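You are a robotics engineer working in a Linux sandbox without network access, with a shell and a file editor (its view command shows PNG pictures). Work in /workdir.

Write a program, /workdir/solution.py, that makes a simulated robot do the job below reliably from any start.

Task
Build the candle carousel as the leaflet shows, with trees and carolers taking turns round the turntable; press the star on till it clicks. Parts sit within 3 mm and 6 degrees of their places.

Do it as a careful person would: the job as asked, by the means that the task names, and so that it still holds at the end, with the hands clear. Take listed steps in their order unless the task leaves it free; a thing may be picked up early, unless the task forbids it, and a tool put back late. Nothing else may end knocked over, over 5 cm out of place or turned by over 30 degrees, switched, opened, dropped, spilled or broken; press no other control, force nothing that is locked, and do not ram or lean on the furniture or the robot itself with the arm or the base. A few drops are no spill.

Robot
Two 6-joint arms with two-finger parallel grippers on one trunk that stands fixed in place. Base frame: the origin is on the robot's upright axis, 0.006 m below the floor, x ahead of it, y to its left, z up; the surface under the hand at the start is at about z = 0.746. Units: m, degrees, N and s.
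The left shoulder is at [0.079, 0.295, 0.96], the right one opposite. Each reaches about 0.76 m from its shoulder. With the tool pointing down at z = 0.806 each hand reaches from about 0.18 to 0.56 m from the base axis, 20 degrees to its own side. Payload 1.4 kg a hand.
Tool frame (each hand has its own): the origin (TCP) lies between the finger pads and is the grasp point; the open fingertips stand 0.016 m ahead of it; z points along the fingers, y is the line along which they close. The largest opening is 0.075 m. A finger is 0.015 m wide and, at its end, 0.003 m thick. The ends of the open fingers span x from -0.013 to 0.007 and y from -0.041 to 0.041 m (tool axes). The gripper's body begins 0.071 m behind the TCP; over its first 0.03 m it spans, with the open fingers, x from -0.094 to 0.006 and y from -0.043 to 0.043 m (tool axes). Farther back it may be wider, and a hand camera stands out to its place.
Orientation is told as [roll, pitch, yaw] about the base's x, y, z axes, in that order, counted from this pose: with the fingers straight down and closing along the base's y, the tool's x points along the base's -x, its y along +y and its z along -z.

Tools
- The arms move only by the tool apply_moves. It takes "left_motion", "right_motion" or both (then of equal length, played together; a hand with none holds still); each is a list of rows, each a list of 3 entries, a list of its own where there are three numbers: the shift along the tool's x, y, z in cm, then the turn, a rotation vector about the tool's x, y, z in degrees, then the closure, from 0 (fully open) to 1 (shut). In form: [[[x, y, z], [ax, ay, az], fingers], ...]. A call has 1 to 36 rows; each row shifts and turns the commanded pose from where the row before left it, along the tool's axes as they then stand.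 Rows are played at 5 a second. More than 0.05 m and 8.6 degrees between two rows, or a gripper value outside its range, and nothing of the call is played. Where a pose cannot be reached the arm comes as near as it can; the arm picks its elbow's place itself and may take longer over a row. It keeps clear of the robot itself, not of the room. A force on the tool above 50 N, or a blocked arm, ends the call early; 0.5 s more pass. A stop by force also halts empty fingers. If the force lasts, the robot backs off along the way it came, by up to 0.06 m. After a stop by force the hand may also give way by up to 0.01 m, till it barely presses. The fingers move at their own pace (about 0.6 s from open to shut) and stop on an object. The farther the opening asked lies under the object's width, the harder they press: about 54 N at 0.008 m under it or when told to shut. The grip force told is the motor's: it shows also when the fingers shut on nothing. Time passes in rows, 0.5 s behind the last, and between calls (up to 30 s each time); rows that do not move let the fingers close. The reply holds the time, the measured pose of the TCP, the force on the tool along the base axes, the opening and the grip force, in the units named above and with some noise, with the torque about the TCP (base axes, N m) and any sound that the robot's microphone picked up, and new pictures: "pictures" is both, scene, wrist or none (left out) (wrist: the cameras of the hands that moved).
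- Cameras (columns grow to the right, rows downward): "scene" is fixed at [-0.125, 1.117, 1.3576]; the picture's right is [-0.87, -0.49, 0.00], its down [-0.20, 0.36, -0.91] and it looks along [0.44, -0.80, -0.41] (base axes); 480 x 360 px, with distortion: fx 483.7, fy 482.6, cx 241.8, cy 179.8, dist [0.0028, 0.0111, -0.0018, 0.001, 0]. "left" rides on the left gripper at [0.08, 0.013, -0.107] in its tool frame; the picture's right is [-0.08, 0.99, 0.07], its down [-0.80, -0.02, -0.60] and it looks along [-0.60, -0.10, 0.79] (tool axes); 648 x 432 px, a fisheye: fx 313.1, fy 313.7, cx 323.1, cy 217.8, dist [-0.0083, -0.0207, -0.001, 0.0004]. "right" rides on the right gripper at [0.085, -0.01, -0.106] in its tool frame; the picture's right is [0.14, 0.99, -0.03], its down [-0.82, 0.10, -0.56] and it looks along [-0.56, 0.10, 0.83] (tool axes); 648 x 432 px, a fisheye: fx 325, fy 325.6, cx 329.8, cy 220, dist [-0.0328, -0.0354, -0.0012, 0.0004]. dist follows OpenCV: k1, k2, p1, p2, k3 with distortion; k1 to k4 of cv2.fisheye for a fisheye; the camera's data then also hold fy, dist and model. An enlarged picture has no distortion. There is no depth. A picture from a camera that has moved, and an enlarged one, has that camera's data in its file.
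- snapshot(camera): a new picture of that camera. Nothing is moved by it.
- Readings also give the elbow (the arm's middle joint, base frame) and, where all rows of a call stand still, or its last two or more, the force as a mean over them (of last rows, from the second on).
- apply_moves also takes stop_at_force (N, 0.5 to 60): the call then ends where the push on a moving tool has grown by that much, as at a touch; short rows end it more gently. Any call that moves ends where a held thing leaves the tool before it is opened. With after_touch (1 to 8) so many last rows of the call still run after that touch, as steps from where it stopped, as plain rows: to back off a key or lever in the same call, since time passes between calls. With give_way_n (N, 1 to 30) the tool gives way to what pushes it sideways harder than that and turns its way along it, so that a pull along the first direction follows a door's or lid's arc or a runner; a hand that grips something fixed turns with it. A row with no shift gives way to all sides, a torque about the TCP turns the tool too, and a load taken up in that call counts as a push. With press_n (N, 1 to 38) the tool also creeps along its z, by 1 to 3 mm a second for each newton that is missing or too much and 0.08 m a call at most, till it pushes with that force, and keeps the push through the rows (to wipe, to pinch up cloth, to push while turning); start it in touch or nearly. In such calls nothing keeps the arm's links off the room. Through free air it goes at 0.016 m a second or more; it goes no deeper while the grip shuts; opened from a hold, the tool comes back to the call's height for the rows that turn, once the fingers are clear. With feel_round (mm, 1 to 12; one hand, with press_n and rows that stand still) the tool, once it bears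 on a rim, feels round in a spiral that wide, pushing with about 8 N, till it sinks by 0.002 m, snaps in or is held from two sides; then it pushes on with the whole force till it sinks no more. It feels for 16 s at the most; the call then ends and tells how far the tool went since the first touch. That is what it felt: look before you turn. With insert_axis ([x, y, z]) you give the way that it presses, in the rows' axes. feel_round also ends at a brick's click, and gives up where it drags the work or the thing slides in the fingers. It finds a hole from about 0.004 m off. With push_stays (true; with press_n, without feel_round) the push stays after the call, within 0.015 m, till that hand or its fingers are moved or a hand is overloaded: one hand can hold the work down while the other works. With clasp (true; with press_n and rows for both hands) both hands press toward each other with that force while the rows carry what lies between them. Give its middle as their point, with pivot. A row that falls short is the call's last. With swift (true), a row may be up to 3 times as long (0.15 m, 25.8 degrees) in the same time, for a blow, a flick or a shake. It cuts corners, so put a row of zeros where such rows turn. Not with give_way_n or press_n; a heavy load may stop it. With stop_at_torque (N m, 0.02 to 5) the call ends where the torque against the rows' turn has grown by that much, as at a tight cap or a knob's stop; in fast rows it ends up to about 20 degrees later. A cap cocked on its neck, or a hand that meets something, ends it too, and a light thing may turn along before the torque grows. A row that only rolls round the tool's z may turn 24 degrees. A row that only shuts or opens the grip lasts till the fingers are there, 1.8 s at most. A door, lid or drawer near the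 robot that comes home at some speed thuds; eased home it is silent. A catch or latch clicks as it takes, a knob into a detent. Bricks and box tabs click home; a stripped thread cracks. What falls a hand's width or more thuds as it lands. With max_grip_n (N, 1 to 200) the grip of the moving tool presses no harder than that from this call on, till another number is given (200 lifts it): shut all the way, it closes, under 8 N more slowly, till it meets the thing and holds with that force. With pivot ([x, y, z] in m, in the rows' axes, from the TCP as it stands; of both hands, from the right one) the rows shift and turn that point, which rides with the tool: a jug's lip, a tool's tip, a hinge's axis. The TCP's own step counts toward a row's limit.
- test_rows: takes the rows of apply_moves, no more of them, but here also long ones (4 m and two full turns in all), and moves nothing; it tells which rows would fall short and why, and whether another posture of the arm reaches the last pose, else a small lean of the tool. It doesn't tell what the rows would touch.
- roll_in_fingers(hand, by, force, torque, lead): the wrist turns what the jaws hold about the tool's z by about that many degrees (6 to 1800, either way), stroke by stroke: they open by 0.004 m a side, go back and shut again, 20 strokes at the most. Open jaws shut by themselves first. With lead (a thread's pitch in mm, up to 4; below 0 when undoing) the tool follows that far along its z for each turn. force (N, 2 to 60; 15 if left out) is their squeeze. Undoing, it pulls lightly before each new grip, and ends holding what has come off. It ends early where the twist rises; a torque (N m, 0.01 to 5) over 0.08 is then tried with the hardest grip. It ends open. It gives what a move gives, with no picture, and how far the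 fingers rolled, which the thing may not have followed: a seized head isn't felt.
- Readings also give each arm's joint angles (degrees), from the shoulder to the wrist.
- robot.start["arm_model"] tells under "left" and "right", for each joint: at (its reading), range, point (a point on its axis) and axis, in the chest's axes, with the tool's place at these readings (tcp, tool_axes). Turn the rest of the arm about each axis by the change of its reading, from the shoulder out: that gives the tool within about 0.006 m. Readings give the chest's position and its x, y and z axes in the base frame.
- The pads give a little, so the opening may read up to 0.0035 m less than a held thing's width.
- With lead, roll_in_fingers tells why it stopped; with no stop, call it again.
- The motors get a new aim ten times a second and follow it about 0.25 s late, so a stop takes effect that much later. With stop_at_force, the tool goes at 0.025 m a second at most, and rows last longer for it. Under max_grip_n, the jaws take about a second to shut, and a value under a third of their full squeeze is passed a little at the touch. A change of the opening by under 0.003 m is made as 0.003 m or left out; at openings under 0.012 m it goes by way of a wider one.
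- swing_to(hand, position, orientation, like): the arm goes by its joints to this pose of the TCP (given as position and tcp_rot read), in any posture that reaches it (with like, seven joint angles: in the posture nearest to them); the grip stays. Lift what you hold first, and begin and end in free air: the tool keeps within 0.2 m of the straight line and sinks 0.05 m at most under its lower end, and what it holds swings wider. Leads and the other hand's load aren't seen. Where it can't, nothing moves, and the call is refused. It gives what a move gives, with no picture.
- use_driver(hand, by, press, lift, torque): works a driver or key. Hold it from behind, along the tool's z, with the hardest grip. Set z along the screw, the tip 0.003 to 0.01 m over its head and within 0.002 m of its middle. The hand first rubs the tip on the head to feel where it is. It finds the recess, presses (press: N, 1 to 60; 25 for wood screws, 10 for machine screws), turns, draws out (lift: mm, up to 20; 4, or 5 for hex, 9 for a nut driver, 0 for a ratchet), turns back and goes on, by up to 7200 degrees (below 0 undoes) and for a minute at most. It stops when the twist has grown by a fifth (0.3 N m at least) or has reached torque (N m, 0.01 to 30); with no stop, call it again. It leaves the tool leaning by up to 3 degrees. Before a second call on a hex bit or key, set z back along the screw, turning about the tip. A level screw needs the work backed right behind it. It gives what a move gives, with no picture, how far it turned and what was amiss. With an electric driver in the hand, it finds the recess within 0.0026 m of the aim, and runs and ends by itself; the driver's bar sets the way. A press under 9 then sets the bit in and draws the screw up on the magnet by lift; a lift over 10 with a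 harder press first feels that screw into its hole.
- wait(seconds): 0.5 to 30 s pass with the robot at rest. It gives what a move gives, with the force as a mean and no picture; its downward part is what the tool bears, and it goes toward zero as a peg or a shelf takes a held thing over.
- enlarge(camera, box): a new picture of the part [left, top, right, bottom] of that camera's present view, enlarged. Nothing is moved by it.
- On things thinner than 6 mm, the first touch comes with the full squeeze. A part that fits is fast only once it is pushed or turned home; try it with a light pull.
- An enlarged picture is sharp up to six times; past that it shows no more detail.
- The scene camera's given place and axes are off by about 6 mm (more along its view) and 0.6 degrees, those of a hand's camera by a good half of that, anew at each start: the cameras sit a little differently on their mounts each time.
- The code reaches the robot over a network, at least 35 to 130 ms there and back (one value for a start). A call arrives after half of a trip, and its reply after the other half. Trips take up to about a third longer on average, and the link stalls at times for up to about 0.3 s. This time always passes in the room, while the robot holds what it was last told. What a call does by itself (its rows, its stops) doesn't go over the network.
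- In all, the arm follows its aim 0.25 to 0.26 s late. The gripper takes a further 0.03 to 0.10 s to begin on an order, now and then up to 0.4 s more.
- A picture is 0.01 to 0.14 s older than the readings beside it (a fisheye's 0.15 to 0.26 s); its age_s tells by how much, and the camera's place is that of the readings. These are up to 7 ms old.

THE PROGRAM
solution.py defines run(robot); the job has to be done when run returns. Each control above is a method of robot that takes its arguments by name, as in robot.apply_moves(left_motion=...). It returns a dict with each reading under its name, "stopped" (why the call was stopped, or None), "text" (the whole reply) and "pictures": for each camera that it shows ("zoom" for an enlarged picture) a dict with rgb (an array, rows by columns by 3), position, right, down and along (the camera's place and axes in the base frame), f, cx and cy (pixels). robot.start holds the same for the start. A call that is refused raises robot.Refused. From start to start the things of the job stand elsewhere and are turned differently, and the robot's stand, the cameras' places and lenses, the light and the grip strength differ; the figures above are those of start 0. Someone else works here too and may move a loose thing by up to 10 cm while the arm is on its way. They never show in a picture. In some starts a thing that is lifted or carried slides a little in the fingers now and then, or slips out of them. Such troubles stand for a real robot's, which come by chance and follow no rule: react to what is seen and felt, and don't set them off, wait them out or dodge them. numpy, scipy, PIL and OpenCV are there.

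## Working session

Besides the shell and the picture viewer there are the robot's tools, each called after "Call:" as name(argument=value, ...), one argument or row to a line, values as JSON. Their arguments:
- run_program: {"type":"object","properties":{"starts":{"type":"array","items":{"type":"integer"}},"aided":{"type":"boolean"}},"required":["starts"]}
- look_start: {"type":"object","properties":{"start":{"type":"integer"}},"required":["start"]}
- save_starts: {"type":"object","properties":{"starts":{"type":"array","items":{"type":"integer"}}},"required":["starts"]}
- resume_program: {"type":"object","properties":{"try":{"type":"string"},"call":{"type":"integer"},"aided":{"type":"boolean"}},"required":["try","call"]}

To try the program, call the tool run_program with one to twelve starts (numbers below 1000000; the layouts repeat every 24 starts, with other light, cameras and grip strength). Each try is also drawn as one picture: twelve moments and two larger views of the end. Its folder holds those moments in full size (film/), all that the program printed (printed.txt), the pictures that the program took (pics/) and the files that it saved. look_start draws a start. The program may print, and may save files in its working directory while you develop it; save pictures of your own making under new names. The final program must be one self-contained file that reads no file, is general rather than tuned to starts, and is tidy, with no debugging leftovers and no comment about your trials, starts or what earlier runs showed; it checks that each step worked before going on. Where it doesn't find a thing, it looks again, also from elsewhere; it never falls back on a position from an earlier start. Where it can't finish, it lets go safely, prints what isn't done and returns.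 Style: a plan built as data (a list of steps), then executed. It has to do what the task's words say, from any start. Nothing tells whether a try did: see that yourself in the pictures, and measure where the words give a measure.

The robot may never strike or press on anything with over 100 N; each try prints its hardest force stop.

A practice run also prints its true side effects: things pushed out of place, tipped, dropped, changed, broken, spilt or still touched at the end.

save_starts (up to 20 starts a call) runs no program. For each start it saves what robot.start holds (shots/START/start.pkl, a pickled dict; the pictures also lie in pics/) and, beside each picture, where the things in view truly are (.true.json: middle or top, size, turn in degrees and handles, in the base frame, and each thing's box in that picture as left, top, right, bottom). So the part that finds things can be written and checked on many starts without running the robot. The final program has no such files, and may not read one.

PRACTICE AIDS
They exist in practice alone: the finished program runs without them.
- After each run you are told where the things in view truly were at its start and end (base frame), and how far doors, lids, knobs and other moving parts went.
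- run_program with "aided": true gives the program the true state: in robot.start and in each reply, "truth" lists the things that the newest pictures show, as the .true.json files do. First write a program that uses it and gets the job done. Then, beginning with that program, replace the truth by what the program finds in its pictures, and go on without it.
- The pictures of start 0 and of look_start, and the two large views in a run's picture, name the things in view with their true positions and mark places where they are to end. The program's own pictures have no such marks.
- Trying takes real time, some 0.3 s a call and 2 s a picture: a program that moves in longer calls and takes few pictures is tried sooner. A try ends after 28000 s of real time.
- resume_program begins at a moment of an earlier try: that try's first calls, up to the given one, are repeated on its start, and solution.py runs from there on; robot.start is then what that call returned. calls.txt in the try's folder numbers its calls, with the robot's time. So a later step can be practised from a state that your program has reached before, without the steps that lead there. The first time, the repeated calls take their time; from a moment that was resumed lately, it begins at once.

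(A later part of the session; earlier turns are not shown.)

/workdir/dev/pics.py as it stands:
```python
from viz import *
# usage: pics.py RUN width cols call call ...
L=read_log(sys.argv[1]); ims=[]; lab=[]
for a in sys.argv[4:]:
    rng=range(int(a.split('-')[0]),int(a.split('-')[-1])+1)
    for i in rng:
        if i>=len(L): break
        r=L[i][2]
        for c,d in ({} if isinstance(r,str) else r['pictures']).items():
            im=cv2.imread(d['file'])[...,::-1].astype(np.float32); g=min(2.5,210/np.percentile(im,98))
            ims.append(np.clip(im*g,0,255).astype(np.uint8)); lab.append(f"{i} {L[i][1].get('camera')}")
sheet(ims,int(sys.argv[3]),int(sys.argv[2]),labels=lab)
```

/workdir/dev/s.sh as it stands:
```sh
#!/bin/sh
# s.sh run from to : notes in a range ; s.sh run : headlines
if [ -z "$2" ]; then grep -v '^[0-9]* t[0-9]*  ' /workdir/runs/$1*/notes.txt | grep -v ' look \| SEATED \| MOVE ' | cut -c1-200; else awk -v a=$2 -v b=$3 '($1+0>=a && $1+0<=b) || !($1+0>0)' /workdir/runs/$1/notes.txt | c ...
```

View /tmp/m.png

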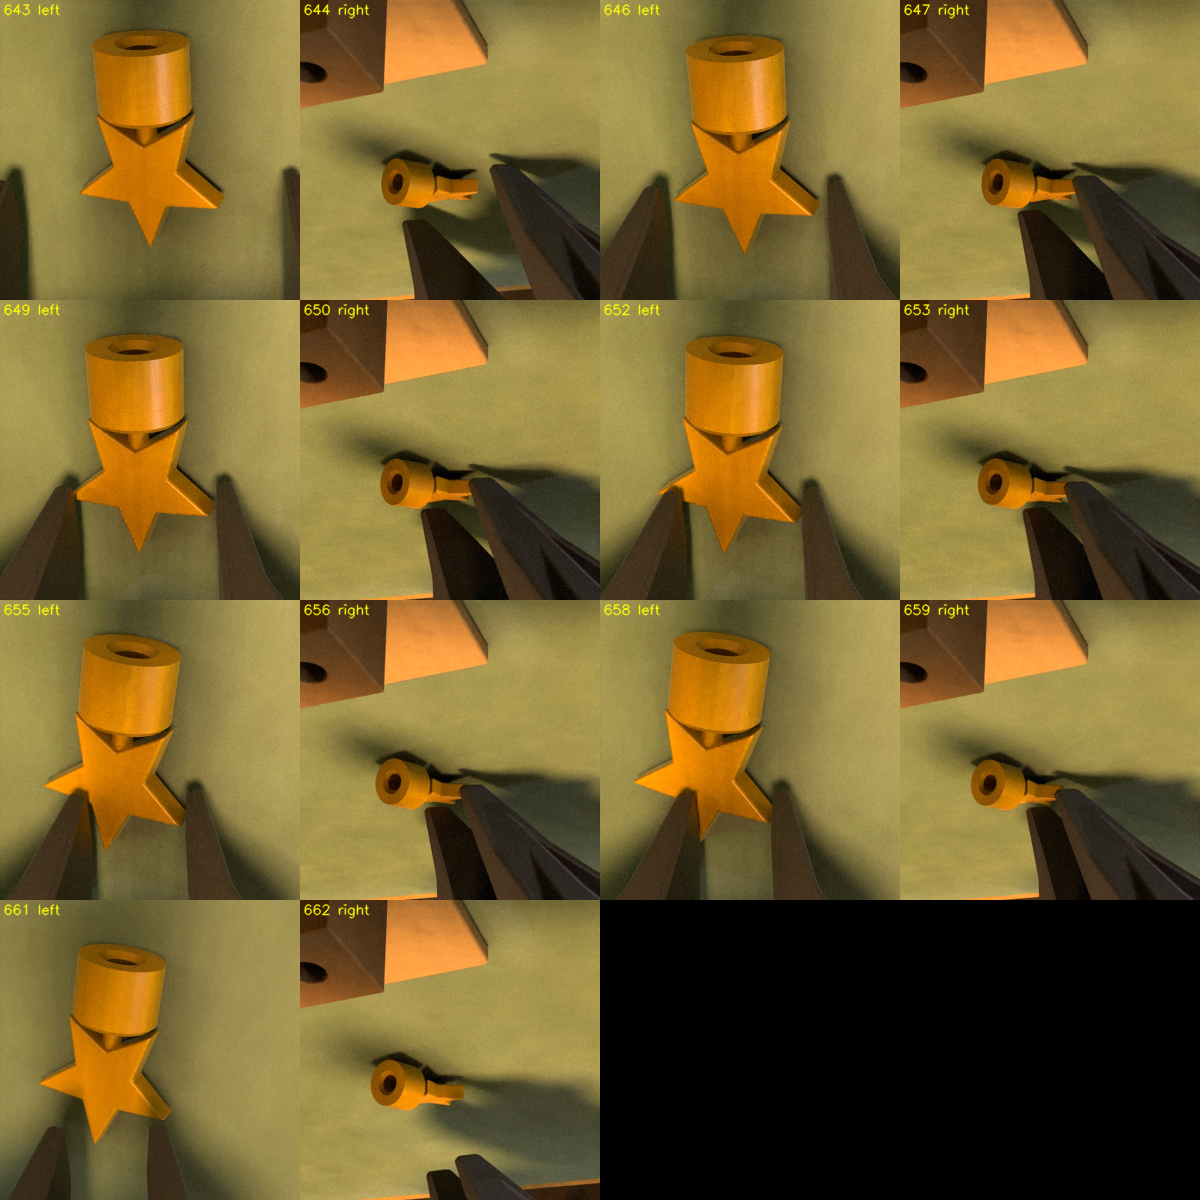

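```bash
cd /workdir/dev; sh s.sh 022_start30 538 576 150 | grep -v 'load\|lined'; python pics.py 022_start30 300 4 543-547 556-560 572-576
```

```text
541 t786   build 1 0.79 ([-1.6 0.5 -1.1 0.0 -0.1 -0.2] [0.0 0.0 0.0 0.0 0.0 0.0])
544 t794   build 2 0.81 ([-0.2 0.2 0.0 -0.0 -0.0 0.0] [0.4 0.3 -0.0 0.2 -0.5 -0.4])
545 t797  bring [-0.5 -0.3 -0.7 0.1 -0.1 0.1] [-0.5 -0.3 -0.7 0.1 -0.1 0.1] [-0.4 0.6 1.0]
547 t797   build 2 0.81 ([0.1 -0.3 -0.1 0.0 0.0 -0.0] [-1.5 0.1 -0.6 -0.1 0.1 0.1])
549 t800  bring [-0.5 -0.5 2.2 0.1 -0.0 0.1] [0.1 0.3 1.5 0.3 -0.1 -0.0] [-0.2 0.0 -0.2]
551 t800   build 2 0.82 ([-0.1 0.1 -0.1 -0.0 -0.0 0.0] [-1.4 1.8 -0.3 -0.2 0.0 0.3])
552 t803  bring [-0.4 -0.6 0.8 0.2 -0.0 -0.0] [-0.4 -0.6 0.8 0.2 -0.0 -0.0] [0.7 0.4 -0.6]
554 t803   build 2 0.80 ([0.0 0.3 -0.1 -0.1 0.0 0.0] [0.1 -0.5 0.2 -0.1 0.1 -0.1])
555 t806  bring [-0.5 0.4 -0.1 0.0 0.0 0.3] [-0.5 0.4 -0.1 0.0 0.0 0.3] [0.5 1.0 0.3]
557 t806   build 2 0.81 ([-0.1 -0.2 -0.0 0.0 -0.0 0.0] [-0.7 0.5 -0.3 0.1 -0.0 -0.0])
560 t809   build 2 0.79 ([-0.5 -0.5 0.3 0.1 -0.1 0.0] [0.6 -1.8 0.4 0.2 0.0 0.0])
560 t809  home 0.00 [-0.8 0.2 -11.6 -2.4 -0.3 2.9]
561 t812  bring [0.4 1.2 5.3 1.2 -0.6 0.1] [0.4 1.2 5.3 1.2 -0.6 0.1] [-0.4 0.9 0.5]
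562 t813  bring [-0.2 0.2 0.7 0.3 -0.2 0.1] [-0.2 0.2 0.7 0.3 -0.2 0.1] [0.9 0.3 2.0]
564 t813   build 2 0.80 ([0.3 0.3 -0.2 -0.1 0.1 -0.0] [-0.3 1.3 -0.1 0.2 0.1 -0.1])
565 t816  bring [-0.4 -0.2 0.1 0.1 0.0 0.1] [-0.4 -0.2 0.1 0.1 0.0 0.1] [0.9 0.4 0.7]
567 t816   build 2 0.79 ([0.1 0.4 -0.1 -0.1 0.0 0.0] [0.3 0.2 -0.3 -0.3 -0.1 -0.1])
568 t818  bring [-0.5 -0.1 0.3 0.2 -0.1 0.0] [-0.5 -0.1 0.3 0.2 -0.1 0.0] [-0.2 0.7 0.8]
570 t818   build 2 0.80 ([0.1 -0.0 0.0 0.0 0.0 -0.0] [0.1 -0.0 0.3 0.1 0.1 0.1])
571 t821  bring [-0.5 -0.4 -1.5 0.0 0.2 0.0] [-0.5 -0.4 -1.5 0.0 0.2 0.0] [0.5 1.0 1.2]
573 t821   build 2 0.80 ([1.0 0.4 0.1 -0.0 0.2 -0.1] [0.7 0.4 0.1 -0.1 0.2 -0.2])
576 t826   build 2 0.82 ([1.2 -0.4 0.0 0.1 0.2 -0.2] [0.5 -0.5 0.5 0.3 0.3 -0.1])
576 t826  home 1.50 [-13.5 -8.5 -17.9 -5.1 -0.6 3.4]
```

View /tmp/m.png

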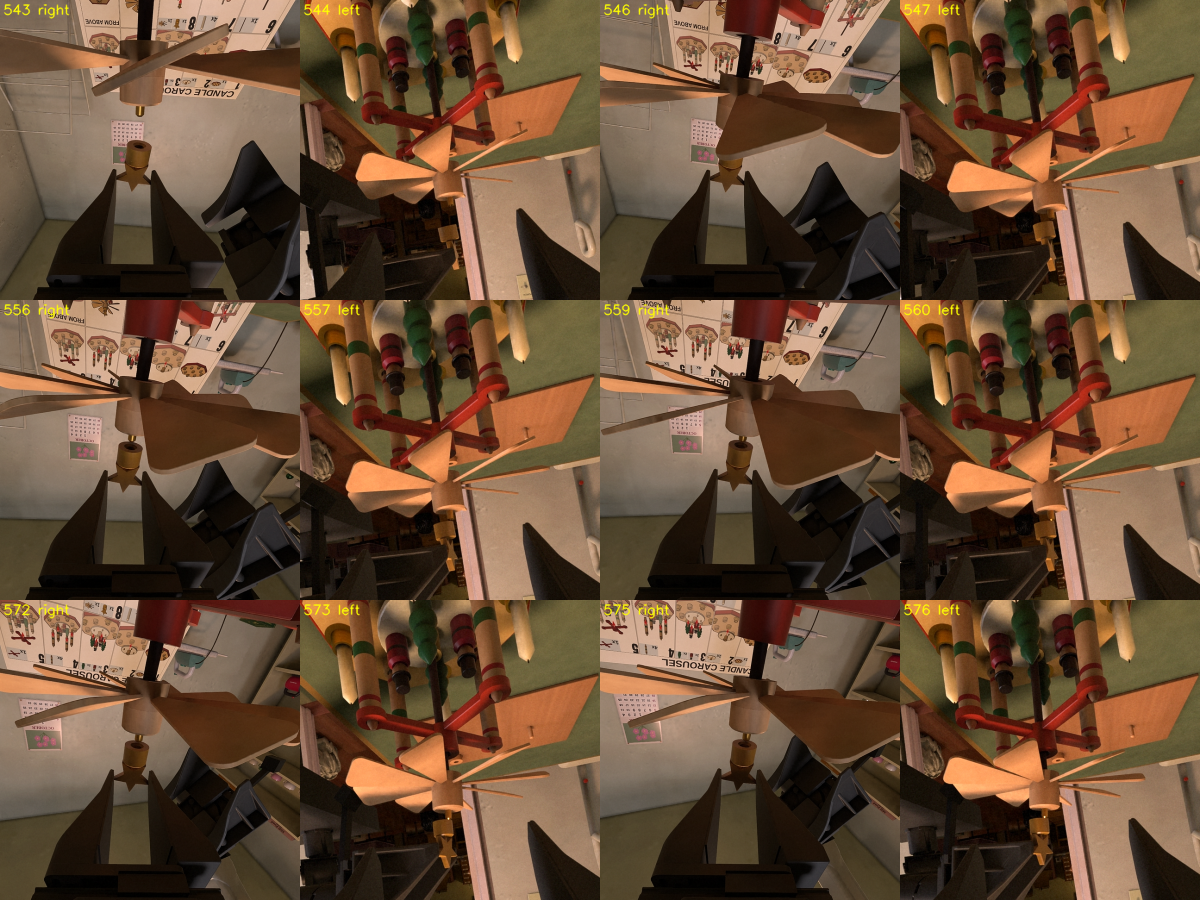

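```bash
cd /workdir && wc -l src/*.py && cat src/d_kit.py
```

```text
   124 src/a_geometry.py
    52 src/b_arm.py
   232 src/c_shapes.py
   143 src/d_kit.py
   322 src/e_pictures.py
   237 src/f_arms.py
   174 src/g_finding.py
   171 src/h_planning.py
   282 src/i_bench.py
   500 src/j_handling.py
    59 src/k_plan.py
  2296 total


# ---------------------------------------------------------------- the kit (mm, at its nominal size)

@dataclass
class Mark:
    """A colour that shows at some spots of a part and not at others.

    A spot is x, y and z in the part, a step toward the eye and a step aside.
    """
    colour: str
    inside: np.ndarray
    outside: np.ndarray


def band(colour, radius, heights, plain=()):
    """A colour all round a turned part at these heights, but not beside it or at the plain heights."""
    beside = [(0, 0, z, 0, side * (radius + 5)) for z in heights for side in (-1, 1)]
    return Mark(colour, np.array([(0, 0, z, 0.9 * radius, side * radius) for z in heights for side in (-0.4, 0.4)]),
                np.array(beside + [(0, 0, z, 0.9 * radius, 0) for z in plain]))


def patch(colour, inside, outside):
    return Mark(colour, *(np.pad(np.reshape(spots, (-1, 3)), ((0, 0), (0, 2))) for spots in (inside, outside)))


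@dataclass(frozen=True)
class Hold:
    """A way to grip a part: at some heights on its axis, where it has a width.

    facings: the hand's spins (degrees) that fit, the best one first, where not all do; stand_off: from how far (m)
    the hand comes straight at it; endwise: whether the fingers close along the axis.
    """
    heights: tuple
    width: float
    facings: tuple = ()
    stand_off: float = 75 * MM
    endwise: bool = False


@dataclass(eq=False)
class Kind:
    """A kind of part.

    holds: the first one is for putting it in its seat; period: the turn after which it looks the same, if it is not
    round; fallen: its lean when it has fallen over; contrast: how strongly its edges show.
    """
    name: str
    solids: list
    marks: list
    holds: list
    period: float = 0.0
    fallen: float = 90 * DEG
    contrast: float = 0.48


def octagon(width):
    return ring_of(8, width / np.cos(22.5 * DEG), 22.5 * DEG)


SOCKETS, CUPS, PEGS = ring_of(4, 68, 45 * DEG), ring_of(4, 85), ring_of(4, 32.1)
BASE = Kind(
    "base",
    [slab(octagon(103.25), 0.4, 14.3), slab(octagon(100), 14.3, 17),
     Turned([(12.83, 17), (12.83, 30.3), (6.77, 30.3), (5.44, 28.8), (5.44, 17, 0)])]
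    + [Turned([(11.47, 17), (11.47, 31.4), (7.64, 31.4), (6.29, 29.9), (6.29, 17, 0)], at) for at in SOCKETS]
    + [Turned([(15.9, 17, 0), (15.9, 17.8), (10.39, 17.8), (10.39, 31.5), (8.36, 31.5), (7.48, 30), (7.48, 17, 0)], at)
       for at in CUPS],
    [patch("wood", np.r_[ring_of(4, 35), ring_of(8, 75)] + 17 * UP, ring_of(16, 128)),
     patch("red", np.r_[ring_of(12, 102), ring_of(12, 108, 0.26)] + 8 * UP, ring_of(6, 50) + 17 * UP)],
    [Hold((26, 29), 25.7)], period=90 * DEG, fallen=0)
TURNTABLE = Kind(
    "turntable",
    [Turned([(0, 0), (3.1, 0), (5, 2.4), (5, 12.5), (47.1, 12.5), (47.1, 16.9), (46.1, 18), (9.53, 18), (9.53, 42),
             (6.73, 42), (4.47, 39.8), (4.47, 18, 0)])]
    + [Turned([(3, 18.05), (3, 24.5), (1.65, 26), (0, 26)], at) for at in PEGS],
    [patch("white", np.r_[ring_of(8, 42), ring_of(4, 28, 45 * DEG)] + 18 * UP, ring_of(12, 57) + 15 * UP),
     patch("wood", [(0, 0, 24), (0, 0, 32), (0, 0, 39)], ring_of(8, 42) + 18 * UP)],
    [Hold((31, 35), 19)], period=90 * DEG, fallen=20 * DEG)
TREE = Kind(
    "tree",
    [Turned([(3.53, 8, 0), (3.53, 1.46), (4.94, 0), (9.46, 0), (9.46, 16), (11.9, 16), (7.15, 29), (10.45, 29),
             (5.22, 42), (7.97, 42), (1.07, 55), (0, 55)])],
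    [band("green", 8, (5, 12, 19, 26, 33, 43), (-7, 66))],
    [Hold((18, 22), 23.8), Hold((27.5,), 55, (90,), endwise=True)], fallen=96 * DEG, contrast=0.31)
CAROLER = Kind(
    "caroler",
    [Turned([(3.53, 8, 0), (3.53, 1.46), (4.94, 0), (10.55, 0), (10.55, 12), (10.55, 14.8), (10.55, 23), (5.53, 26.5),
             (7.9, 30, 0), (7.9, 36.1), (8.86, 36.1), (8.86, 38.1), (6.58, 38.1), (6.58, 50), (0, 50)])],
    [band("red", 10.5, (4, 8, 18, 21), (-7, 42)), patch("dark", [(0, 0, 43), (0, 0, 48)], [(0, 0, 64)])],
    [Hold((15, 19), 21.1), Hold((25,), 50, (90, 75, 105), endwise=True)], contrast=0.35)
PILLAR = Kind(
    "pillar",
    [Turned([(0, 0), (4.2, 0), (5.8, 2), (5.8, 14.3), (7.5, 14.3, 0), (8.46, 15.5), (8.46, 19.7), (8.46, 23.4),
             (8.46, 60.5), (8.46, 70), (8.46, 103.4), (8.46, 107.1), (8.46, 113.3), (7.5, 114.5), (4.1, 114.5),
             (4.1, 122, 0), (1.7, 127.7), (0, 127.7)])],
    [band("green", 8.5, (64, 67), (48, 52, 80, 84)), band("wood", 8.5, (22, 35, 50, 80, 92, 105), (65, 65))],
    [Hold((70, 98), 16.9)], contrast=0.34)
CROSS = Kind(
    "cross",
    [Turned([(14, 0), (14, 23.7), (6.77, 23.7), (4.62, 21.75), (4.62, 0, 0)])]
    + [Turned([(4.85, 0, 0), (11.5, 0), (11.5, 6.6), (4.85, 6.6), (4.85, 0, 0)], at) for at in SOCKETS]
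    + [box((8, 60), (-6.37, 6.37), (0, 6.3), spun(angle * DEG)) for angle in range(45, 360, 90)],
    [patch("red", np.concatenate([share * SOCKETS for share in (0.3, 0.6, 0.88, 1.1)]) + 6 * UP,
           np.r_[ring_of(4, 40), ring_of(4, 60), 1.3 * SOCKETS])],
    [Hold((16, 19), 28)], period=90 * DEG, fallen=0)
SPINDLE = Kind(
    "spindle",
    [Turned([(0, 0), (2.6, 0), (3.9, 1.8, 0), (3.9, 154, 0), (2.6, 155.8), (0, 155.8)])],
    [band("dark", 3.9, np.arange(42, 155, 10), (165, 170, 175))],
    [Hold((132, 142), 7.8)], contrast=0.55)
CANDLE = Kind(
    "candle",
    [Turned([(0, 0), (5.6, 0), (7.05, 2, 0), (7.05, 60.5, 0), (1.3, 68.9), (0, 68.9)])],
    [band("white", 7, (20, 29, 38, 47, 56, 62), (-7, 82))],
    [Hold((44, 54), 14.1)])
FAN = Kind(
    "fan",
    [Turned([(4.5, 14, 0), (4.5, 2.2), (6.7, 0), (13.9, 0), (13.9, 30.3), (12.43, 32), (2.79, 32), (2.79, 39.3),
             (1.48, 40.8), (0, 40.8)])]
    + [slab([(x, side * y) for x, y in ((12, 2.9), (82.9, 16), (87.6, 12.15)) for side in (-1, 1)], -0.85, 0.85,
            spun(angle * DEG) @ pose(9.1 * UP, turn((23.7 * DEG, 0, 0)))) for angle in range(0, 360, 45)],
    [patch("wood", ring_of(6, 40) + 10 * UP, []),
     patch("spokes", np.concatenate([ring_of(40, radius, radius) for radius in (35, 48, 61, 74)]) + 10 * UP, [])],
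    [Hold((22, 25), 27.8)], period=45 * DEG, fallen=0)
STAR = Kind(
    "star",
    [Turned([(3.25, 9, 0), (3.25, 1.37), (4.86, 0), (9.13, 0), (9.13, 13.56), (0, 13.56)])]
    + [slab([(0, 0), (15.9, 0), 7.08 * heading(36 * DEG), 7.08 * heading(-36 * DEG)], -2.77, 2.77,
            pose(27.4 * UP) @ pitched(-90 * DEG) @ spun(angle * DEG)) for angle in range(0, 360, 72)],
    [band("yellow", 9, (4, 10), (-7,)), patch("yellow", [(0, 0, 23), (0, 0, 33), (0, -6, 29), (0, 6, 29)], [(0, 0, 50)])],
    [Hold((30,), 29.5, (0, 15, 30, 150, 165)), Hold((21.6,), 42.5, (90, 75, 60, 105, 120), endwise=True)],
    period=180 * DEG, fallen=101 * DEG, contrast=0.22)
PINCH = Hold((30,), 5.5, (90,), 42 * MM)
RACK = Kind(
    "rack",
    [box((-111, 111), (-114.5, 114.5), (0, 6)), box((78, 106), (-110, 110), (6, 18.5)),
     box((18, 46), (-110, 110), (6, 18)), box((-98, -70), (44, 72), (6, 35.5))],
    [patch("wood", np.c_[tuple(grid((-98, -35, 35, 98), (-100, -35, 35, 100), (6,)))],
           np.concatenate([ring_of(4, 125 / np.cos(angle), angle) for angle in (-0.65, -0.25, 0.25, 0.65)]))],
    [], fallen=0, contrast=0.4)
KIT = {FAN: 1, CROSS: 1, TURNTABLE: 1, PILLAR: 4, CANDLE: 4, SPINDLE: 1, TREE: 2, CAROLER: 2, STAR: 1}
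BASE_WEIGHT = 4.0
```

```bash
cd /workdir && cat src/j_handling.py
```

```text
# ---------------------------------------------------------------- handling the parts

HOVER = 22
AWKWARD = 6.0


@dataclass(eq=False)
class Seat:
    """Where a part belongs: at a place (mm) on another one.

    gates: the heights (mm) over it at which the part meets a hole or pin; period: the turn between the ways round
    that are right; lean: by how much the part may lean there.
    """
    kind: Kind
    on: Kind
    at: np.ndarray
    gates: tuple
    period: float = 0.0
    lean: float = 6 * DEG

    @property
    def options(self):
        return {"rise": (self.gates[0] + HOVER) * MM, "spacing": self.period}


@dataclass
class Move:
    """A way to take a part somewhere: the tool's pose in the part's frame, and the part's pose at the end."""
    cost: float = np.inf
    arm: Arm = None
    part: Body = None
    grip: np.ndarray = None
    goal: np.ndarray = None
    width: float = 0.0
    hold: Hold = None


def cheapest(moves):
    return min(moves, key=lambda move: move.cost, default=Move())


def turned_like(frame, other, period):
    """The frame, spun by whole periods (by any angle if the period is 0) to be as like the other as it can."""
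    spin = yaw_of(inverse(frame) @ other)
    return frame @ spun(spin - wrap(spin, period) if period else spin)


def play_of(part):
    """The leeway of a part in its seat."""
    shift, lean = {TURNTABLE: (0.4, 1), SPINDLE: (0.6, 0.5), FAN: (0.8, 2), CROSS: (0.7, 0.4)}.get(part.kind, (0.5, 1))
    spin = 0 if not part.kind.period else 0.7 if part.kind is CROSS else 4
    return leeway(part, shift * MM, np.array([lean, lean, spin]) * DEG)


class Builder(Bench):
    """Picks up parts and puts them in their seats."""

    def __init__(self, robot):
        super().__init__(robot)
        self.seated, self.tried = {}, []

    def bearer(self, seat):
        return next(thing for thing in self.built() if thing.kind is seat.on)

    def pose_of(self, seat):
        return pose(self.bearer(seat).point(seat.at), self.base.world[:3, :3])

    def plan_move(self, arm, part, goal, rise=35 * MM, spacing=None, near=None, grips=None):
        """The best way for an arm to take a part to a pose, or to one spun from it by a multiple of spacing."""
        grips = grips or grips_for(part.kind, part.kind.holds[0], self.scale)
        space, alike = self.space(arm, [part], alone=True), spins_apart(spacing or part.kind.period)
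        there = grips.costs_at(space, goal, rise)[:, alike]
        costs = grips.costs + there.min(2)
        costs = costs + grips.costs_at(space, part.world, 40 * MM, np.isfinite(costs))
        for hand, tool in self.tried[:None if near is None else -1]:
            apart = np.abs((part.world @ grips.tools - tool) * [1, 1, 1, 15]).max((-1, -2))
            costs += 3 * (hand == arm.hand) * ramp(apart, 0.7, 0)
        if near is not None:
            costs += 1.5 * np.minimum(np.abs((part.world @ grips.tools - near)[..., :3, :3]).max((-1, -2)), 0.6)
        style, spin = np.unravel_index(costs.argmin(), costs.shape)
        goal = goal @ spun(SPINS[alike[spin, there[style, spin].argmin()]] - SPINS[spin])
        return Move(costs[style, spin], arm, part, grips.tools[style, spin], goal, grips.width, grips.hold)

    def approach(self, move, replan):
        """Bring the open hand round a part, looking on the way; gives the move as it is then."""
        arm, part, back = move.arm, move.part, pose(-move.hold.stand_off * UP)
        self.tried.append((arm.hand, part.world @ move.grip))
        for _ in range(3):
            tool = part.world @ move.grip
            arm.asked_opening = min(WIDEST, move.width + FINGER_ROOM + max(0, 2 * self.room(arm, part, tool @ back, move) - 12 * MM))
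            self.travel_with_priority(arm, arm.solve(np.array([tool @ back, tool]))[0])
            self.look_at(arm, part)
            move = replan(tool)
            if move.cost == np.inf:
                raise Trouble(f"there is no room to grip the {part.kind.name}")
            if norm(twist_between(tool, part.world @ move.grip)[3:]) < 20 * DEG:
                break
        else:
            raise Trouble(f"no grip on the {part.kind.name} stays good")
        tool = part.world @ move.grip
        room = min(self.room(arm, part, tool @ pose(-depth * UP), move) for depth in np.arange(0, 50, 8) * MM)
        arm.asked_opening = move.width + FINGER_ROOM + np.clip(room - 5 * MM, -3 * MM, 12 * MM)
        for depth, tolerance in ((0.65 * move.hold.stand_off, 1.5 * MM), (14 * MM, 1.5 * MM), (0, MM)):
            arm.glide(tool @ pose(-depth * UP))
            first = twist_between(arm.tool.world, tool @ pose(-depth * UP))  # dev
            arm.home_in(tool @ pose(-depth * UP), tolerance=tolerance, tries=3)
            note(" approach", first / UNITS, twist_between(arm.tool.world, tool @ pose(-depth * UP)) / UNITS, "room", room / MM)
            if arm.miss(tool @ pose(-depth * UP), (0, 0, 0)) > 5 * MM:
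                arm.glide(tool @ back)
                raise Trouble(f"the hand did not get to the {part.kind.name}")
        return move

    def room(self, arm, part, tool, move):
        """How far the fingers stay from the other parts."""
        balls = finger_balls(round((move.width + FINGER_ROOM) / MM))
        others = [thing for thing in self.things if thing is not part]
        return Space(arm, 0, others).gaps(place(tool, balls[:, :3]), balls[:, 3])

    def close_on(self, move):
        arm, part = move.arm, move.part
        arm.set_fingers(max(move.width - 12 * MM, 0))
        note(" closed", arm.opening / MM, "of", move.width / MM)
        if not -6 * MM < arm.opening - move.width < 5 * MM or arm.opening < 1.5 * MM:
            self.let_go(arm, move.width)
            raise Trouble(f"the fingers missed the {part.kind.name}")
        part.ride_on(arm.tool)
        core = part.local @ pose(move.hold.heights[0] * MM * self.scale * UP) @ pitched(90 * DEG * move.hold.endwise)
        arm.held, axis = part, core[:3, 2]
        held_at = place(core, UP * (axis @ -core[:3, 3]))
        squared = pose(held_at * [1, 0, 1], turn_onto(axis, unit(axis * [1, 0, 1])))
        part.local = arm.grasp = squared @ pose(-held_at) @ part.local

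    def let_go(self, arm, width, stand_off=Hold.stand_off):
        """Open the fingers a little and draw them back."""
        if arm.held:
            arm.held.ride_on(None)
            arm.held = None
        arm.set_fingers(width + FINGER_ROOM)
        arm.glide(arm.tool.world @ pose(-stand_off * UP), 0.08)

    def tool_for(self, arm, goal):
        return goal @ inverse(arm.held.local)

    def pick_up(self, move, goal, **options):
        move = self.approach(move, lambda near: self.plan_move(move.arm, move.part, goal, near=near, **options))
        self.close_on(move)
        move.arm.glide(shifted(move.arm.tool.world, 42 * MM * UP), 0.07)
        return move

    def watch(self, worker, poses):
        """Have the other hand's camera look from aside at where the held part will be, in each of these poses."""
        def rate(outlook, _):
            way, own = outlook.camera.position - middle, place(tools[0], worker.mount[:3, 3]) - middle
            crossing = abs(np.cross(unit(way * [1, 1, 0]), unit(own * [1, 1, 0]))[2])
            seen = np.split(outlook.shows(np.concatenate(groups), blockers), np.cumsum([len(g) for g in groups[:-1]]))
            foot, whole, base = (each.mean() for each in seen)
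            return (4 * foot + 4 * whole) * (0.4 + 0.6 * crossing) + 3 * base - 4 * norm(way) - 2 * abs(unit(way)[2] - 0.55)

        part, tools = worker.held, self.tool_for(worker, poses)
        middle = (2 * poses[:, :3, 3].mean(0) + self.base.position) / 3 + 15 * MM * UP
        groups = [place(poses, ring_of(5, 0.009)).reshape(-1, 3), place(poses, part.skeleton()[:16]).reshape(-1, 3),
                  self.base.point(np.r_[SOCKETS, CUPS, octagon(100)] + 33 * UP)]
        postures = worker.solve(np.r_[tools, tools[-1:] @ pose(-Hold.stand_off * UP)])[0]
        blockers = [thing for thing in self.things if thing.kind in KIT and thing is not part] + [worker.bulk(postures[0])]
        with suppress(NoWay):
            self.take_view(self.other(worker), middle, (0.21, 0.27, 0.34), rate, worker.sweep(postures))

    def sight_build(self, arms, focus):
        """Pictures from these hands of the build round some points; the hands' places are learnt from them."""
        built, pictures = self.built(), []
        marks = np.concatenate([place(thing.world, thing.skeleton()) for thing in built])
        for arm in arms:
            seen = marks[arm.outlook(arm.tool).shows(marks, [self.other(arm).bulk()])]
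            if len(seen) > 20:
                nearest = seen[np.argsort(norm(seen - focus.mean(0)))[:max(70, len(marks) // 2)]]
                pictures.append(self.picture(arm, np.r_[focus, nearest]))
        before = [arm.tool.world for arm in self.arms]  # dev
        loose = {picture.camera.parent: leeway(picture.camera.parent, 3 * MM, 0.7 * DEG) for picture in pictures}
        loose.update({thing: play_of(thing) for thing in built[1:]})
        fit = Fit(pictures, built, loose, self.things)
        for picture in pictures:
            fit.seek(picture, built, 14 * MM)
        fit.settle(4 * MM, 3 * MM, 2 * MM, 1.2 * MM, 0.8 * MM)
        note("  build", len(pictures), fit.support(*built), [twist_between(b, a.tool.world) / UNITS for a, b in zip(self.arms, before)])
        if pictures and fit.support(*built) < 0.35:
            fit.undo()
            raise Trouble("the base is not where it was")
        for arm in arms:
            arm.trust_tool()
        return fit

    def sight_load(self, arm):
        """See how the held part sits in the fingers and over the build."""
        part, trials = arm.held, []
        wobble = (3 if part.kind is STAR else 0.7) * DEG
        pictures = self.sight_build([arm, self.other(arm)], part.hull()).pictures
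        was = part.local  # dev
        slips = itertools.product((0, -8, 8, -17, 17, -28, 28), (0, -7, 7, -15, 15) if part.kind.period else (0,))
        for (swing, spin), reach in [((0, 0), 6 * MM)] + [(slip, 16 * MM) for slip in sorted(slips, key=norm)[:25]]:
            part.local = pitched(swing * DEG) @ arm.grasp @ spun(spin * DEG)
            twists = leeway(part, (reach / 3, 0.6 * MM, reach / 3), (wobble, 4.4 * reach, wobble),
                            arm.tool.position, arm.tool.world[:3, :3])
            if part.kind.period:
                twists = np.c_[twists, leeway(part, 0, (0, 0, 4 * DEG))]
            fit = Fit(pictures, [part], {part: twists}, self.things)
            for picture in pictures:
                fit.seek(picture, [part], reach)
            fit.settle(4 * MM, 3 * MM, 2 * MM, 1.4 * MM, MM, 0.7 * MM)
            trials.append((fit.support(part) - 0.05 * bool(trials), part.local))
            if trials[-1][0] > 1.3 * part.kind.contrast:
                break
        support, part.local = max(trials, key=lambda trial: trial[0])
        note("  load", [t[0] for t in trials], twist_between(was, part.local) / UNITS)
        if support < 0.65 * part.kind.contrast:
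            part.local = arm.grasp
            raise Trouble(f"the {part.kind.name} is not seen in the fingers")
        if norm(place(part.local, part.corners) - place(arm.grasp, part.corners)).max() > 5 * MM:
            arm.grasp = part.local

    def key_points(self, part):
        """Points of a held part, in the tool's frame, that have to be in the right place."""
        radius = {CROSS: 50, BASE: 40}.get(part.kind, 12 * bool(part.kind.period))
        return place(part.local, np.r_[ring_of(4, radius), [30 * UP]] * MM)

    def bring(self, arm, goal, tolerance=MM, tries=3, speed=0.05):
        """Take the held part straight to a pose."""
        arm.glide(self.tool_for(arm, goal), speed)
        first = twist_between(arm.held.world, goal)  # dev
        arm.home_in(self.tool_for(arm, goal), self.key_points(arm.held), tolerance, tries)
        note(" bring", first / UNITS, twist_between(arm.held.world, goal) / UNITS, arm.force)

    def line_up(self, arm, goal):
        """Bring the held part to the pose that goal() gives, and look till it is seen there."""
        for _ in range(4):
            self.bring(arm, goal())
            self.sight_load(arm)
            note(" lined up", twist_between(arm.held.world, goal()) / UNITS)
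            if arm.miss(self.tool_for(arm, goal()), self.key_points(arm.held)) < 1.6 * MM:
                return

    def pass_gate(self, arm, over, gate, stop):
        """Lower the held part through a hole's mouth to the height stop, circling more widely at each try."""
        for radius in (0, 1.5 * MM, 2.5 * MM, 2.5 * MM, 3.5 * MM):
            self.line_up(arm, lambda: over(gate + 5))
            heights = np.r_[np.linspace(gate + 2, gate - 3, 13 if radius else 2), np.linspace(gate - 5, stop, 4)]
            wrist = forward(arm.hand, arm.joints)[3, :3, 3] - arm.held.position
            aside = radius * heading(1.25 * np.arange(len(heights))) + 2.5 * MM * unit(wrist) * [1, 1, 0]
            poses = shifted(np.array([over(height) for height in heights]), aside * (heights > gate - 5)[:, None])
            arm.follow([arm.solve(self.tool_for(arm, poses))[0]], [0.018 if radius else 0.025])
            self.sight_load(arm)
            note(" home", radius / MM, twist_between(arm.held.world, over(max(stop, 0))) / UNITS)
            off = arm.held.position - over(gate)[:3, 3]
            if off[2] < -2.2 * MM - min(norm(off[:2]), 2.5 * MM):
                return
            self.bring(arm, over(gate + 10), tries=0)
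        self.bring(arm, shifted(arm.held.world, 15 * MM * UP), tries=0)
        raise Trouble(f"the {arm.held.kind.name} did not go in")

    def insert(self, move, seat):
        """Carry the held part over its seat, line it up by sight, and lower it till it is home."""
        def over(height):
            return pose(self.pose_of(seat)[:3, 3] + height * MM * self.scale * UP, move.goal[:3, :3])

        arm = move.arm
        poses = np.array([over(seat.gates[0] + HOVER), over(seat.gates[-1])])
        self.watch(arm, poses)
        self.sight_build([self.other(arm)], poses[:, :3, 3])
        if self.travel_with_priority(arm, arm.solve(self.tool_for(arm, poses))[0]):
            self.watch(arm, poses)
        self.sight_load(arm)
        for gate, stop in zip(seat.gates, [*np.add(seat.gates[1:], 15), -2]):
            self.pass_gate(arm, over, gate, stop)
        self.let_go(arm, move.width)

    def measure(self, seat, part):
        """How far a part that has been let go is seen from its seat, as a twist."""
        part.ride_on(None)
        pictures = self.sight_build(self.arms, part.hull()).pictures
        angles = np.array([3, 3, 4 * bool(part.kind.period)]) * DEG
        fit = Fit(pictures, [part], {part: leeway(part, 3 * MM, angles)}, self.things)
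        for picture in pictures:
            fit.seek(picture, [part], 9 * MM)
        fit.settle(3 * MM, 2 * MM, 1.4 * MM, MM, 0.7 * MM)
        off = twist_between(turned_like(self.pose_of(seat), part.world, seat.period), part.world)
        note("SEATED", part.kind.name, off / UNITS, fit.support(part), "at", self.base.own(part.position) / MM)
        if fit.support(part) < 0.65 * part.kind.contrast:
            raise Trouble(f"the {part.kind.name} is not seen in its place")
        if norm(off[:2]) > 3 * MM or off[2] > 3.5 * MM or norm(off[3:5]) > seat.lean:
            raise Trouble(f"the {part.kind.name} does not sit right")
        part.ride_on(self.bearer(seat))
        return off

    def move_to_seat(self, parts, seat):
        return cheapest(self.plan_move(arm, part, self.pose_of(seat), **seat.options) for arm in self.arms for part in parts)

    def next_move(self, seats):
        """The seat to fill next and the move that fills it: strays on the base go first, far seats, and easy moves."""
        parts = [part for part in self.loose() if any(part.kind is seat.kind for seat in seats)]
        parts = [part for part in parts if norm((part.middle - self.base.position)[:2]) < 0.11] or parts
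        seats, options = [seat for seat in seats if any(part.kind is seat.kind for part in parts)], []
        for seat in sorted(seats, key=lambda each: -norm(self.pose_of(each)[:3, 3] - SHOULDER["left"])):
            options.append((seat, self.move_to_seat([part for part in parts if part.kind is seat.kind], seat)))
            if options[-1][1].cost < AWKWARD:
                break
        return min(options, key=lambda option: option[1].cost)

    def fill(self, *seats):
        """Put a part in each of these seats."""
        for _ in range(3 * len(seats) + 1):
            empty = [seat for seat in seats if seat not in self.seated]
            if not empty:
                return
            seat, move = self.next_move(empty)
            checkpoint(self)
            detour = self.plan_detour(move.part, seat) if move.cost > AWKWARD else Move()
            if detour.cost < move.cost:
                note("STAGE", seat.kind.name, detour.arm.hand, detour.cost, "for", move.cost)
                grips = grips_for(seat.kind, detour.hold, self.scale)
                detour = self.pick_up(detour, detour.goal, spacing=360 * DEG, grips=grips)
                self.put_down(detour.arm, detour.goal, detour.width)
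                continue
            if move.cost == np.inf:
                break
            note("MOVE", seat.kind.name, seat.at, move.arm.hand, move.cost, "tilt", np.arccos(-move.grip[2, 2]) / DEG)
            move = self.pick_up(move, self.pose_of(seat), **seat.options)
            self.insert(move, seat)
            move.part.world = turned_like(self.pose_of(seat), move.part.world, 0)
            self.measure(seat, move.part)
            self.seated[seat], self.tried = move.part, []
        raise Trouble(f"no hand can take the {seat.kind.name} to its place")

    def handy_place(self):
        """The free place for the base that is best for both hands to work at."""
        spots = place(self.base.world, np.c_[tuple(grid(np.arange(-17, 1) * 0.01, np.arange(-12, 13) * 0.005, [0]))])
        left, right = (norm((spots - SHOULDER[hand])[:, :2]) for hand in HANDS)
        costs = np.maximum(np.minimum(left, right), 0.43) + 0.5 * np.maximum(left, 0.47)
        parts = np.concatenate([place(thing.world, thing.skeleton()) for thing in self.things[1:]])
        for points, weight in ((self.boards, 0.001), (parts, 0.03)):
            points = np.c_[points[:, :2], np.full(len(points), self.table + 5 * MM)]
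            for k, shift in enumerate(spots - self.base.position):
                gaps = self.base.solids[0].distance(self.base.own(points - shift))
                costs[k] += weight * (ramp(gaps, 22 * MM, 0) ** 2).sum()
        shifts = spots - self.base.position
        return shifts[np.argmin(costs + 0.1 * norm(shifts) + 0.02 * (norm(shifts) > MM))]

    def set_out_base(self):
        """Lift the base by its bearing to where both hands reach all of it."""
        shift = np.zeros(3) if self.seated else self.handy_place()
        note("BASE", self.base.position * 1000, shift / MM)
        if norm(shift) < MM:
            return
        checkpoint(self)
        goal = shifted(self.base.world, shift)
        move = cheapest(self.plan_move(arm, self.base, goal, spacing=360 * DEG) for arm in self.arms)
        if move.cost == np.inf:
            raise Trouble("no hand can take the base")
        arm = move.arm
        note("MOVE base", arm.hand, move.cost, "tilt", np.arccos(-move.grip[2, 2]) / DEG)
        move = self.approach(move, lambda near: self.plan_move(arm, self.base, goal, spacing=360 * DEG, near=near))
        start = self.base.world
        self.close_on(move)
        arm.bear(BASE_WEIGHT * UP, self.base.position)
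        self.bring(arm, shifted(start, 12 * MM * UP), 3 * MM, 1, 0.03)
        self.bring(arm, shifted(goal, 12 * MM * UP), tries=0)
        self.bring(arm, shifted(goal, -3 * MM * UP), tries=0, speed=0.02)
        self.let_go(arm, move.width)
        self.find_base_again()
        note("BASE at", twist_between(goal, self.base.world) / UNITS)

    def inspect(self):
        """See from two sides whether the parts are still in their seats, and forget those that are not."""
        middle = np.mean([thing.middle for thing in self.built()], 0)
        for arm in self.arms:
            with suppress(NoWay):
                self.view_from_elsewhere(arm, middle, [])
        fit = self.sight_build(self.arms, np.concatenate([thing.hull() for thing in self.built()]))
        note("INSPECT", [(part.kind.name, fit.support(part), fit.misses(part)) for part in self.seated.values()])
        gone = [part for part in self.seated.values() if fit.misses(part)]
        for seat, part in list(self.seated.items()):
            if part in gone or part.parent in gone:
                gone.append(self.seated.pop(seat))
                part.ride_on(None)
        return not gone

    def empty_hands(self):
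        for arm in self.arms:
            if arm.held and arm.opening > arm.asked_opening + 2 * MM:
                self.set_down(arm)
            elif arm.held:
                arm.held.ride_on(None)
                arm.held.world = shifted(arm.held.world, (self.table - arm.held.hull()[:, 2].min()) * UP)
                arm.held = None
        for arm in self.arms * 2:
            with suppress(NoWay):
                self.stand_by(arm)

    def locate_base(self):
        """Find the base; when it has been found before, see also what is still on it."""
        if not self.calibrated:
            return self.get_bearings()
        self.keep_out[1:] = [Body(None, ROUND_THE_BASE, local=self.base.world)]
        self.find_base_again()
        if self.seated:
            self.inspect()

    def free_spots(self, radius):
        """Places on the bare table or on the rack's board with so much room round them."""
        spots = self.spots(0.03)
        spots = spots[(np.abs(place(inverse(self.zone), spots)[:, :2] + (0.06, 0)) < (0.15, 0.49)).all(1)]
        spots = spots[cdist(spots, self.boards).min(1) > radius]
        for rack in (thing for thing in self.things if thing.kind is RACK):
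            spots = np.r_[spots, rack.point(np.c_[tuple(grid((-60, -30), (-70, -35, 0), (6,)))])]
        others = Space(None, 0, [thing for thing in self.things if thing.parent is None] + [SHELF])
        gaps = others.gaps(spots[:, None] + np.r_[ring_of(12, radius), ring_of(6, radius / 2)] + 11 * MM * UP, 0.0)
        return spots[gaps > 9 * MM]

    def resting(self, part, spot, rotation):
        lowest = (part.corners * part.scale @ rotation.swapaxes(-1, -2))[..., 2].min(-1, keepdims=True)
        return pose(spot - lowest * UP - rotation @ part.own(part.middle) * part.scale * [1, 1, 0], rotation)

    def put_down(self, arm, goal, width):
        """Leave the held part at a pose on a level top."""
        tools = self.tool_for(arm, np.array([shifted(goal, 35 * MM * UP), goal]))
        self.travel_with_priority(arm, arm.solve(tools)[0])
        self.bring(arm, shifted(goal, 8 * MM * UP), 2 * MM, 2)
        self.bring(arm, shifted(goal, -7 * MM * UP), 3 * MM, 0, 0.025)
        self.let_go(arm, width)

    def set_down(self, arm):
        """Leave the held part wherever there is room, standing or lying."""
        part, spots = arm.held, self.free_spots(0.03 + np.ptp(arm.held.corners, axis=0).max() / 2)
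        if part is self.base:
            return self.let_go(arm, arm.opening)
        facing = spun(-np.arctan2(-part.local[1, 0], part.local[1, 1]))
        yaws, leans = grid(SPINS, np.array([1, -1] if part.kind is SPINDLE else [0, 1, -1]) * part.kind.fallen)
        goals = self.resting(part, spots[:, None], (spun(yaws) @ pitched(leans) @ facing)[:, :3, :3])
        joints, room = arm.solve(self.tool_for(arm, goals))
        good = room > 0.15
        if good.any():
            gaps = self.space(arm, alone=True).clearance(joints[good], arm.opening + FINGER_ROOM, 10 * MM)
            costs = (travel_time(joints, arm.joints) + 2 * np.abs(leans))[good] - 0.3 * gaps / MM
            for goal in goals[good][gaps > -2 * MM][np.argsort(costs[gaps > -2 * MM])[:40:8]]:
                with suppress(NoWay):
                    return self.put_down(arm, goal, arm.opening)
        raise Trouble(f"there is no place to leave the {part.kind.name}")

    def plan_detour(self, part, seat):
        """A move that lays a part down anew, where it is easier to take to its seat; its cost is that of both moves."""
        spots = self.free_spots(0.015 + np.ptp(part.corners, axis=0).max() / 2)
        spots = spots[peaks(spots, -norm(spots[:, :2] - (0.36, 0.15)), 0.07, 6)]
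        index, seconds = self.things.index(part), []
        for spot, frame in itertools.product(spots, spun(SPINS[::2]) @ part.world):
            there = Body(part.kind, part.solids, self.scale, self.resting(part, spot, frame[:3, :3]))
            self.things[index] = there
            seconds.append(self.move_to_seat([there], seat))
        self.things[index], best = part, Move()
        for second in sorted(seconds, key=lambda move: move.cost)[:12]:
            for arm, hold in itertools.product(self.arms, part.kind.holds):
                if second.cost + 2 < best.cost:
                    grips = grips_for(part.kind, hold, self.scale)
                    first = self.plan_move(arm, part, second.part.world, spacing=360 * DEG, grips=grips)
                    best = cheapest([best, replace(first, cost=first.cost + hold.endwise + second.cost)])
        return best

    def has_clicked(self):
        return any(word in arm.heard for arm in self.arms for word in ("click", "snap"))

    def press_star(self, seat):
        """Pinch the star from above, with the wrist over it, and push it straight down till it clicks."""
        if self.has_clicked():
            return
        star, grips = self.seated[seat], Grips(STAR, PINCH, self.scale, range(-54, 35, 4))
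        grips.costs += 600 * (place(grips.tools, WRIST[None])[..., 0, :2] ** 2).sum(-1)
        move = cheapest(self.plan_move(arm, star, star.world, grips=grips) for arm in self.arms)
        if move.cost == np.inf:
            raise Trouble("no hand can press the star")
        arm = move.arm
        checkpoint(self)
        note("PRESS", arm.hand, move.cost, "lever", norm(place(move.grip, WRIST)[:2]) / MM)
        move = self.approach(move, lambda near: self.plan_move(arm, star, star.world, near=near, grips=grips))
        arm.set_fingers(0)
        note(" pinched", arm.opening / MM, arm.joints / DEG)
        rest = arm.tool.world
        for force in range(6, 39, 3):
            if arm.opening > 2 * MM and not self.has_clicked():
                arm.bear(-force * UP, star.middle)
                arm.play([arm.motors_for(arm.solve(rest)[0])] * 3)
                note(" press", force, arm.force, twist_between(rest, arm.tool.world) / UNITS, arm.heard)
        arm.bear(0 * UP, star.middle)
        arm.play([arm.motors_for(arm.solve(shifted(rest, -2 * MM * UP))[0])] * 3)
        self.let_go(arm, move.width + FINGER_ROOM, PINCH.stand_off)
        self.measure(seat, star)
        if not self.has_clicked():
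            raise Trouble("the star did not click")

    def approve(self):
        if not self.inspect():
            raise Trouble("a part has left its seat")
```

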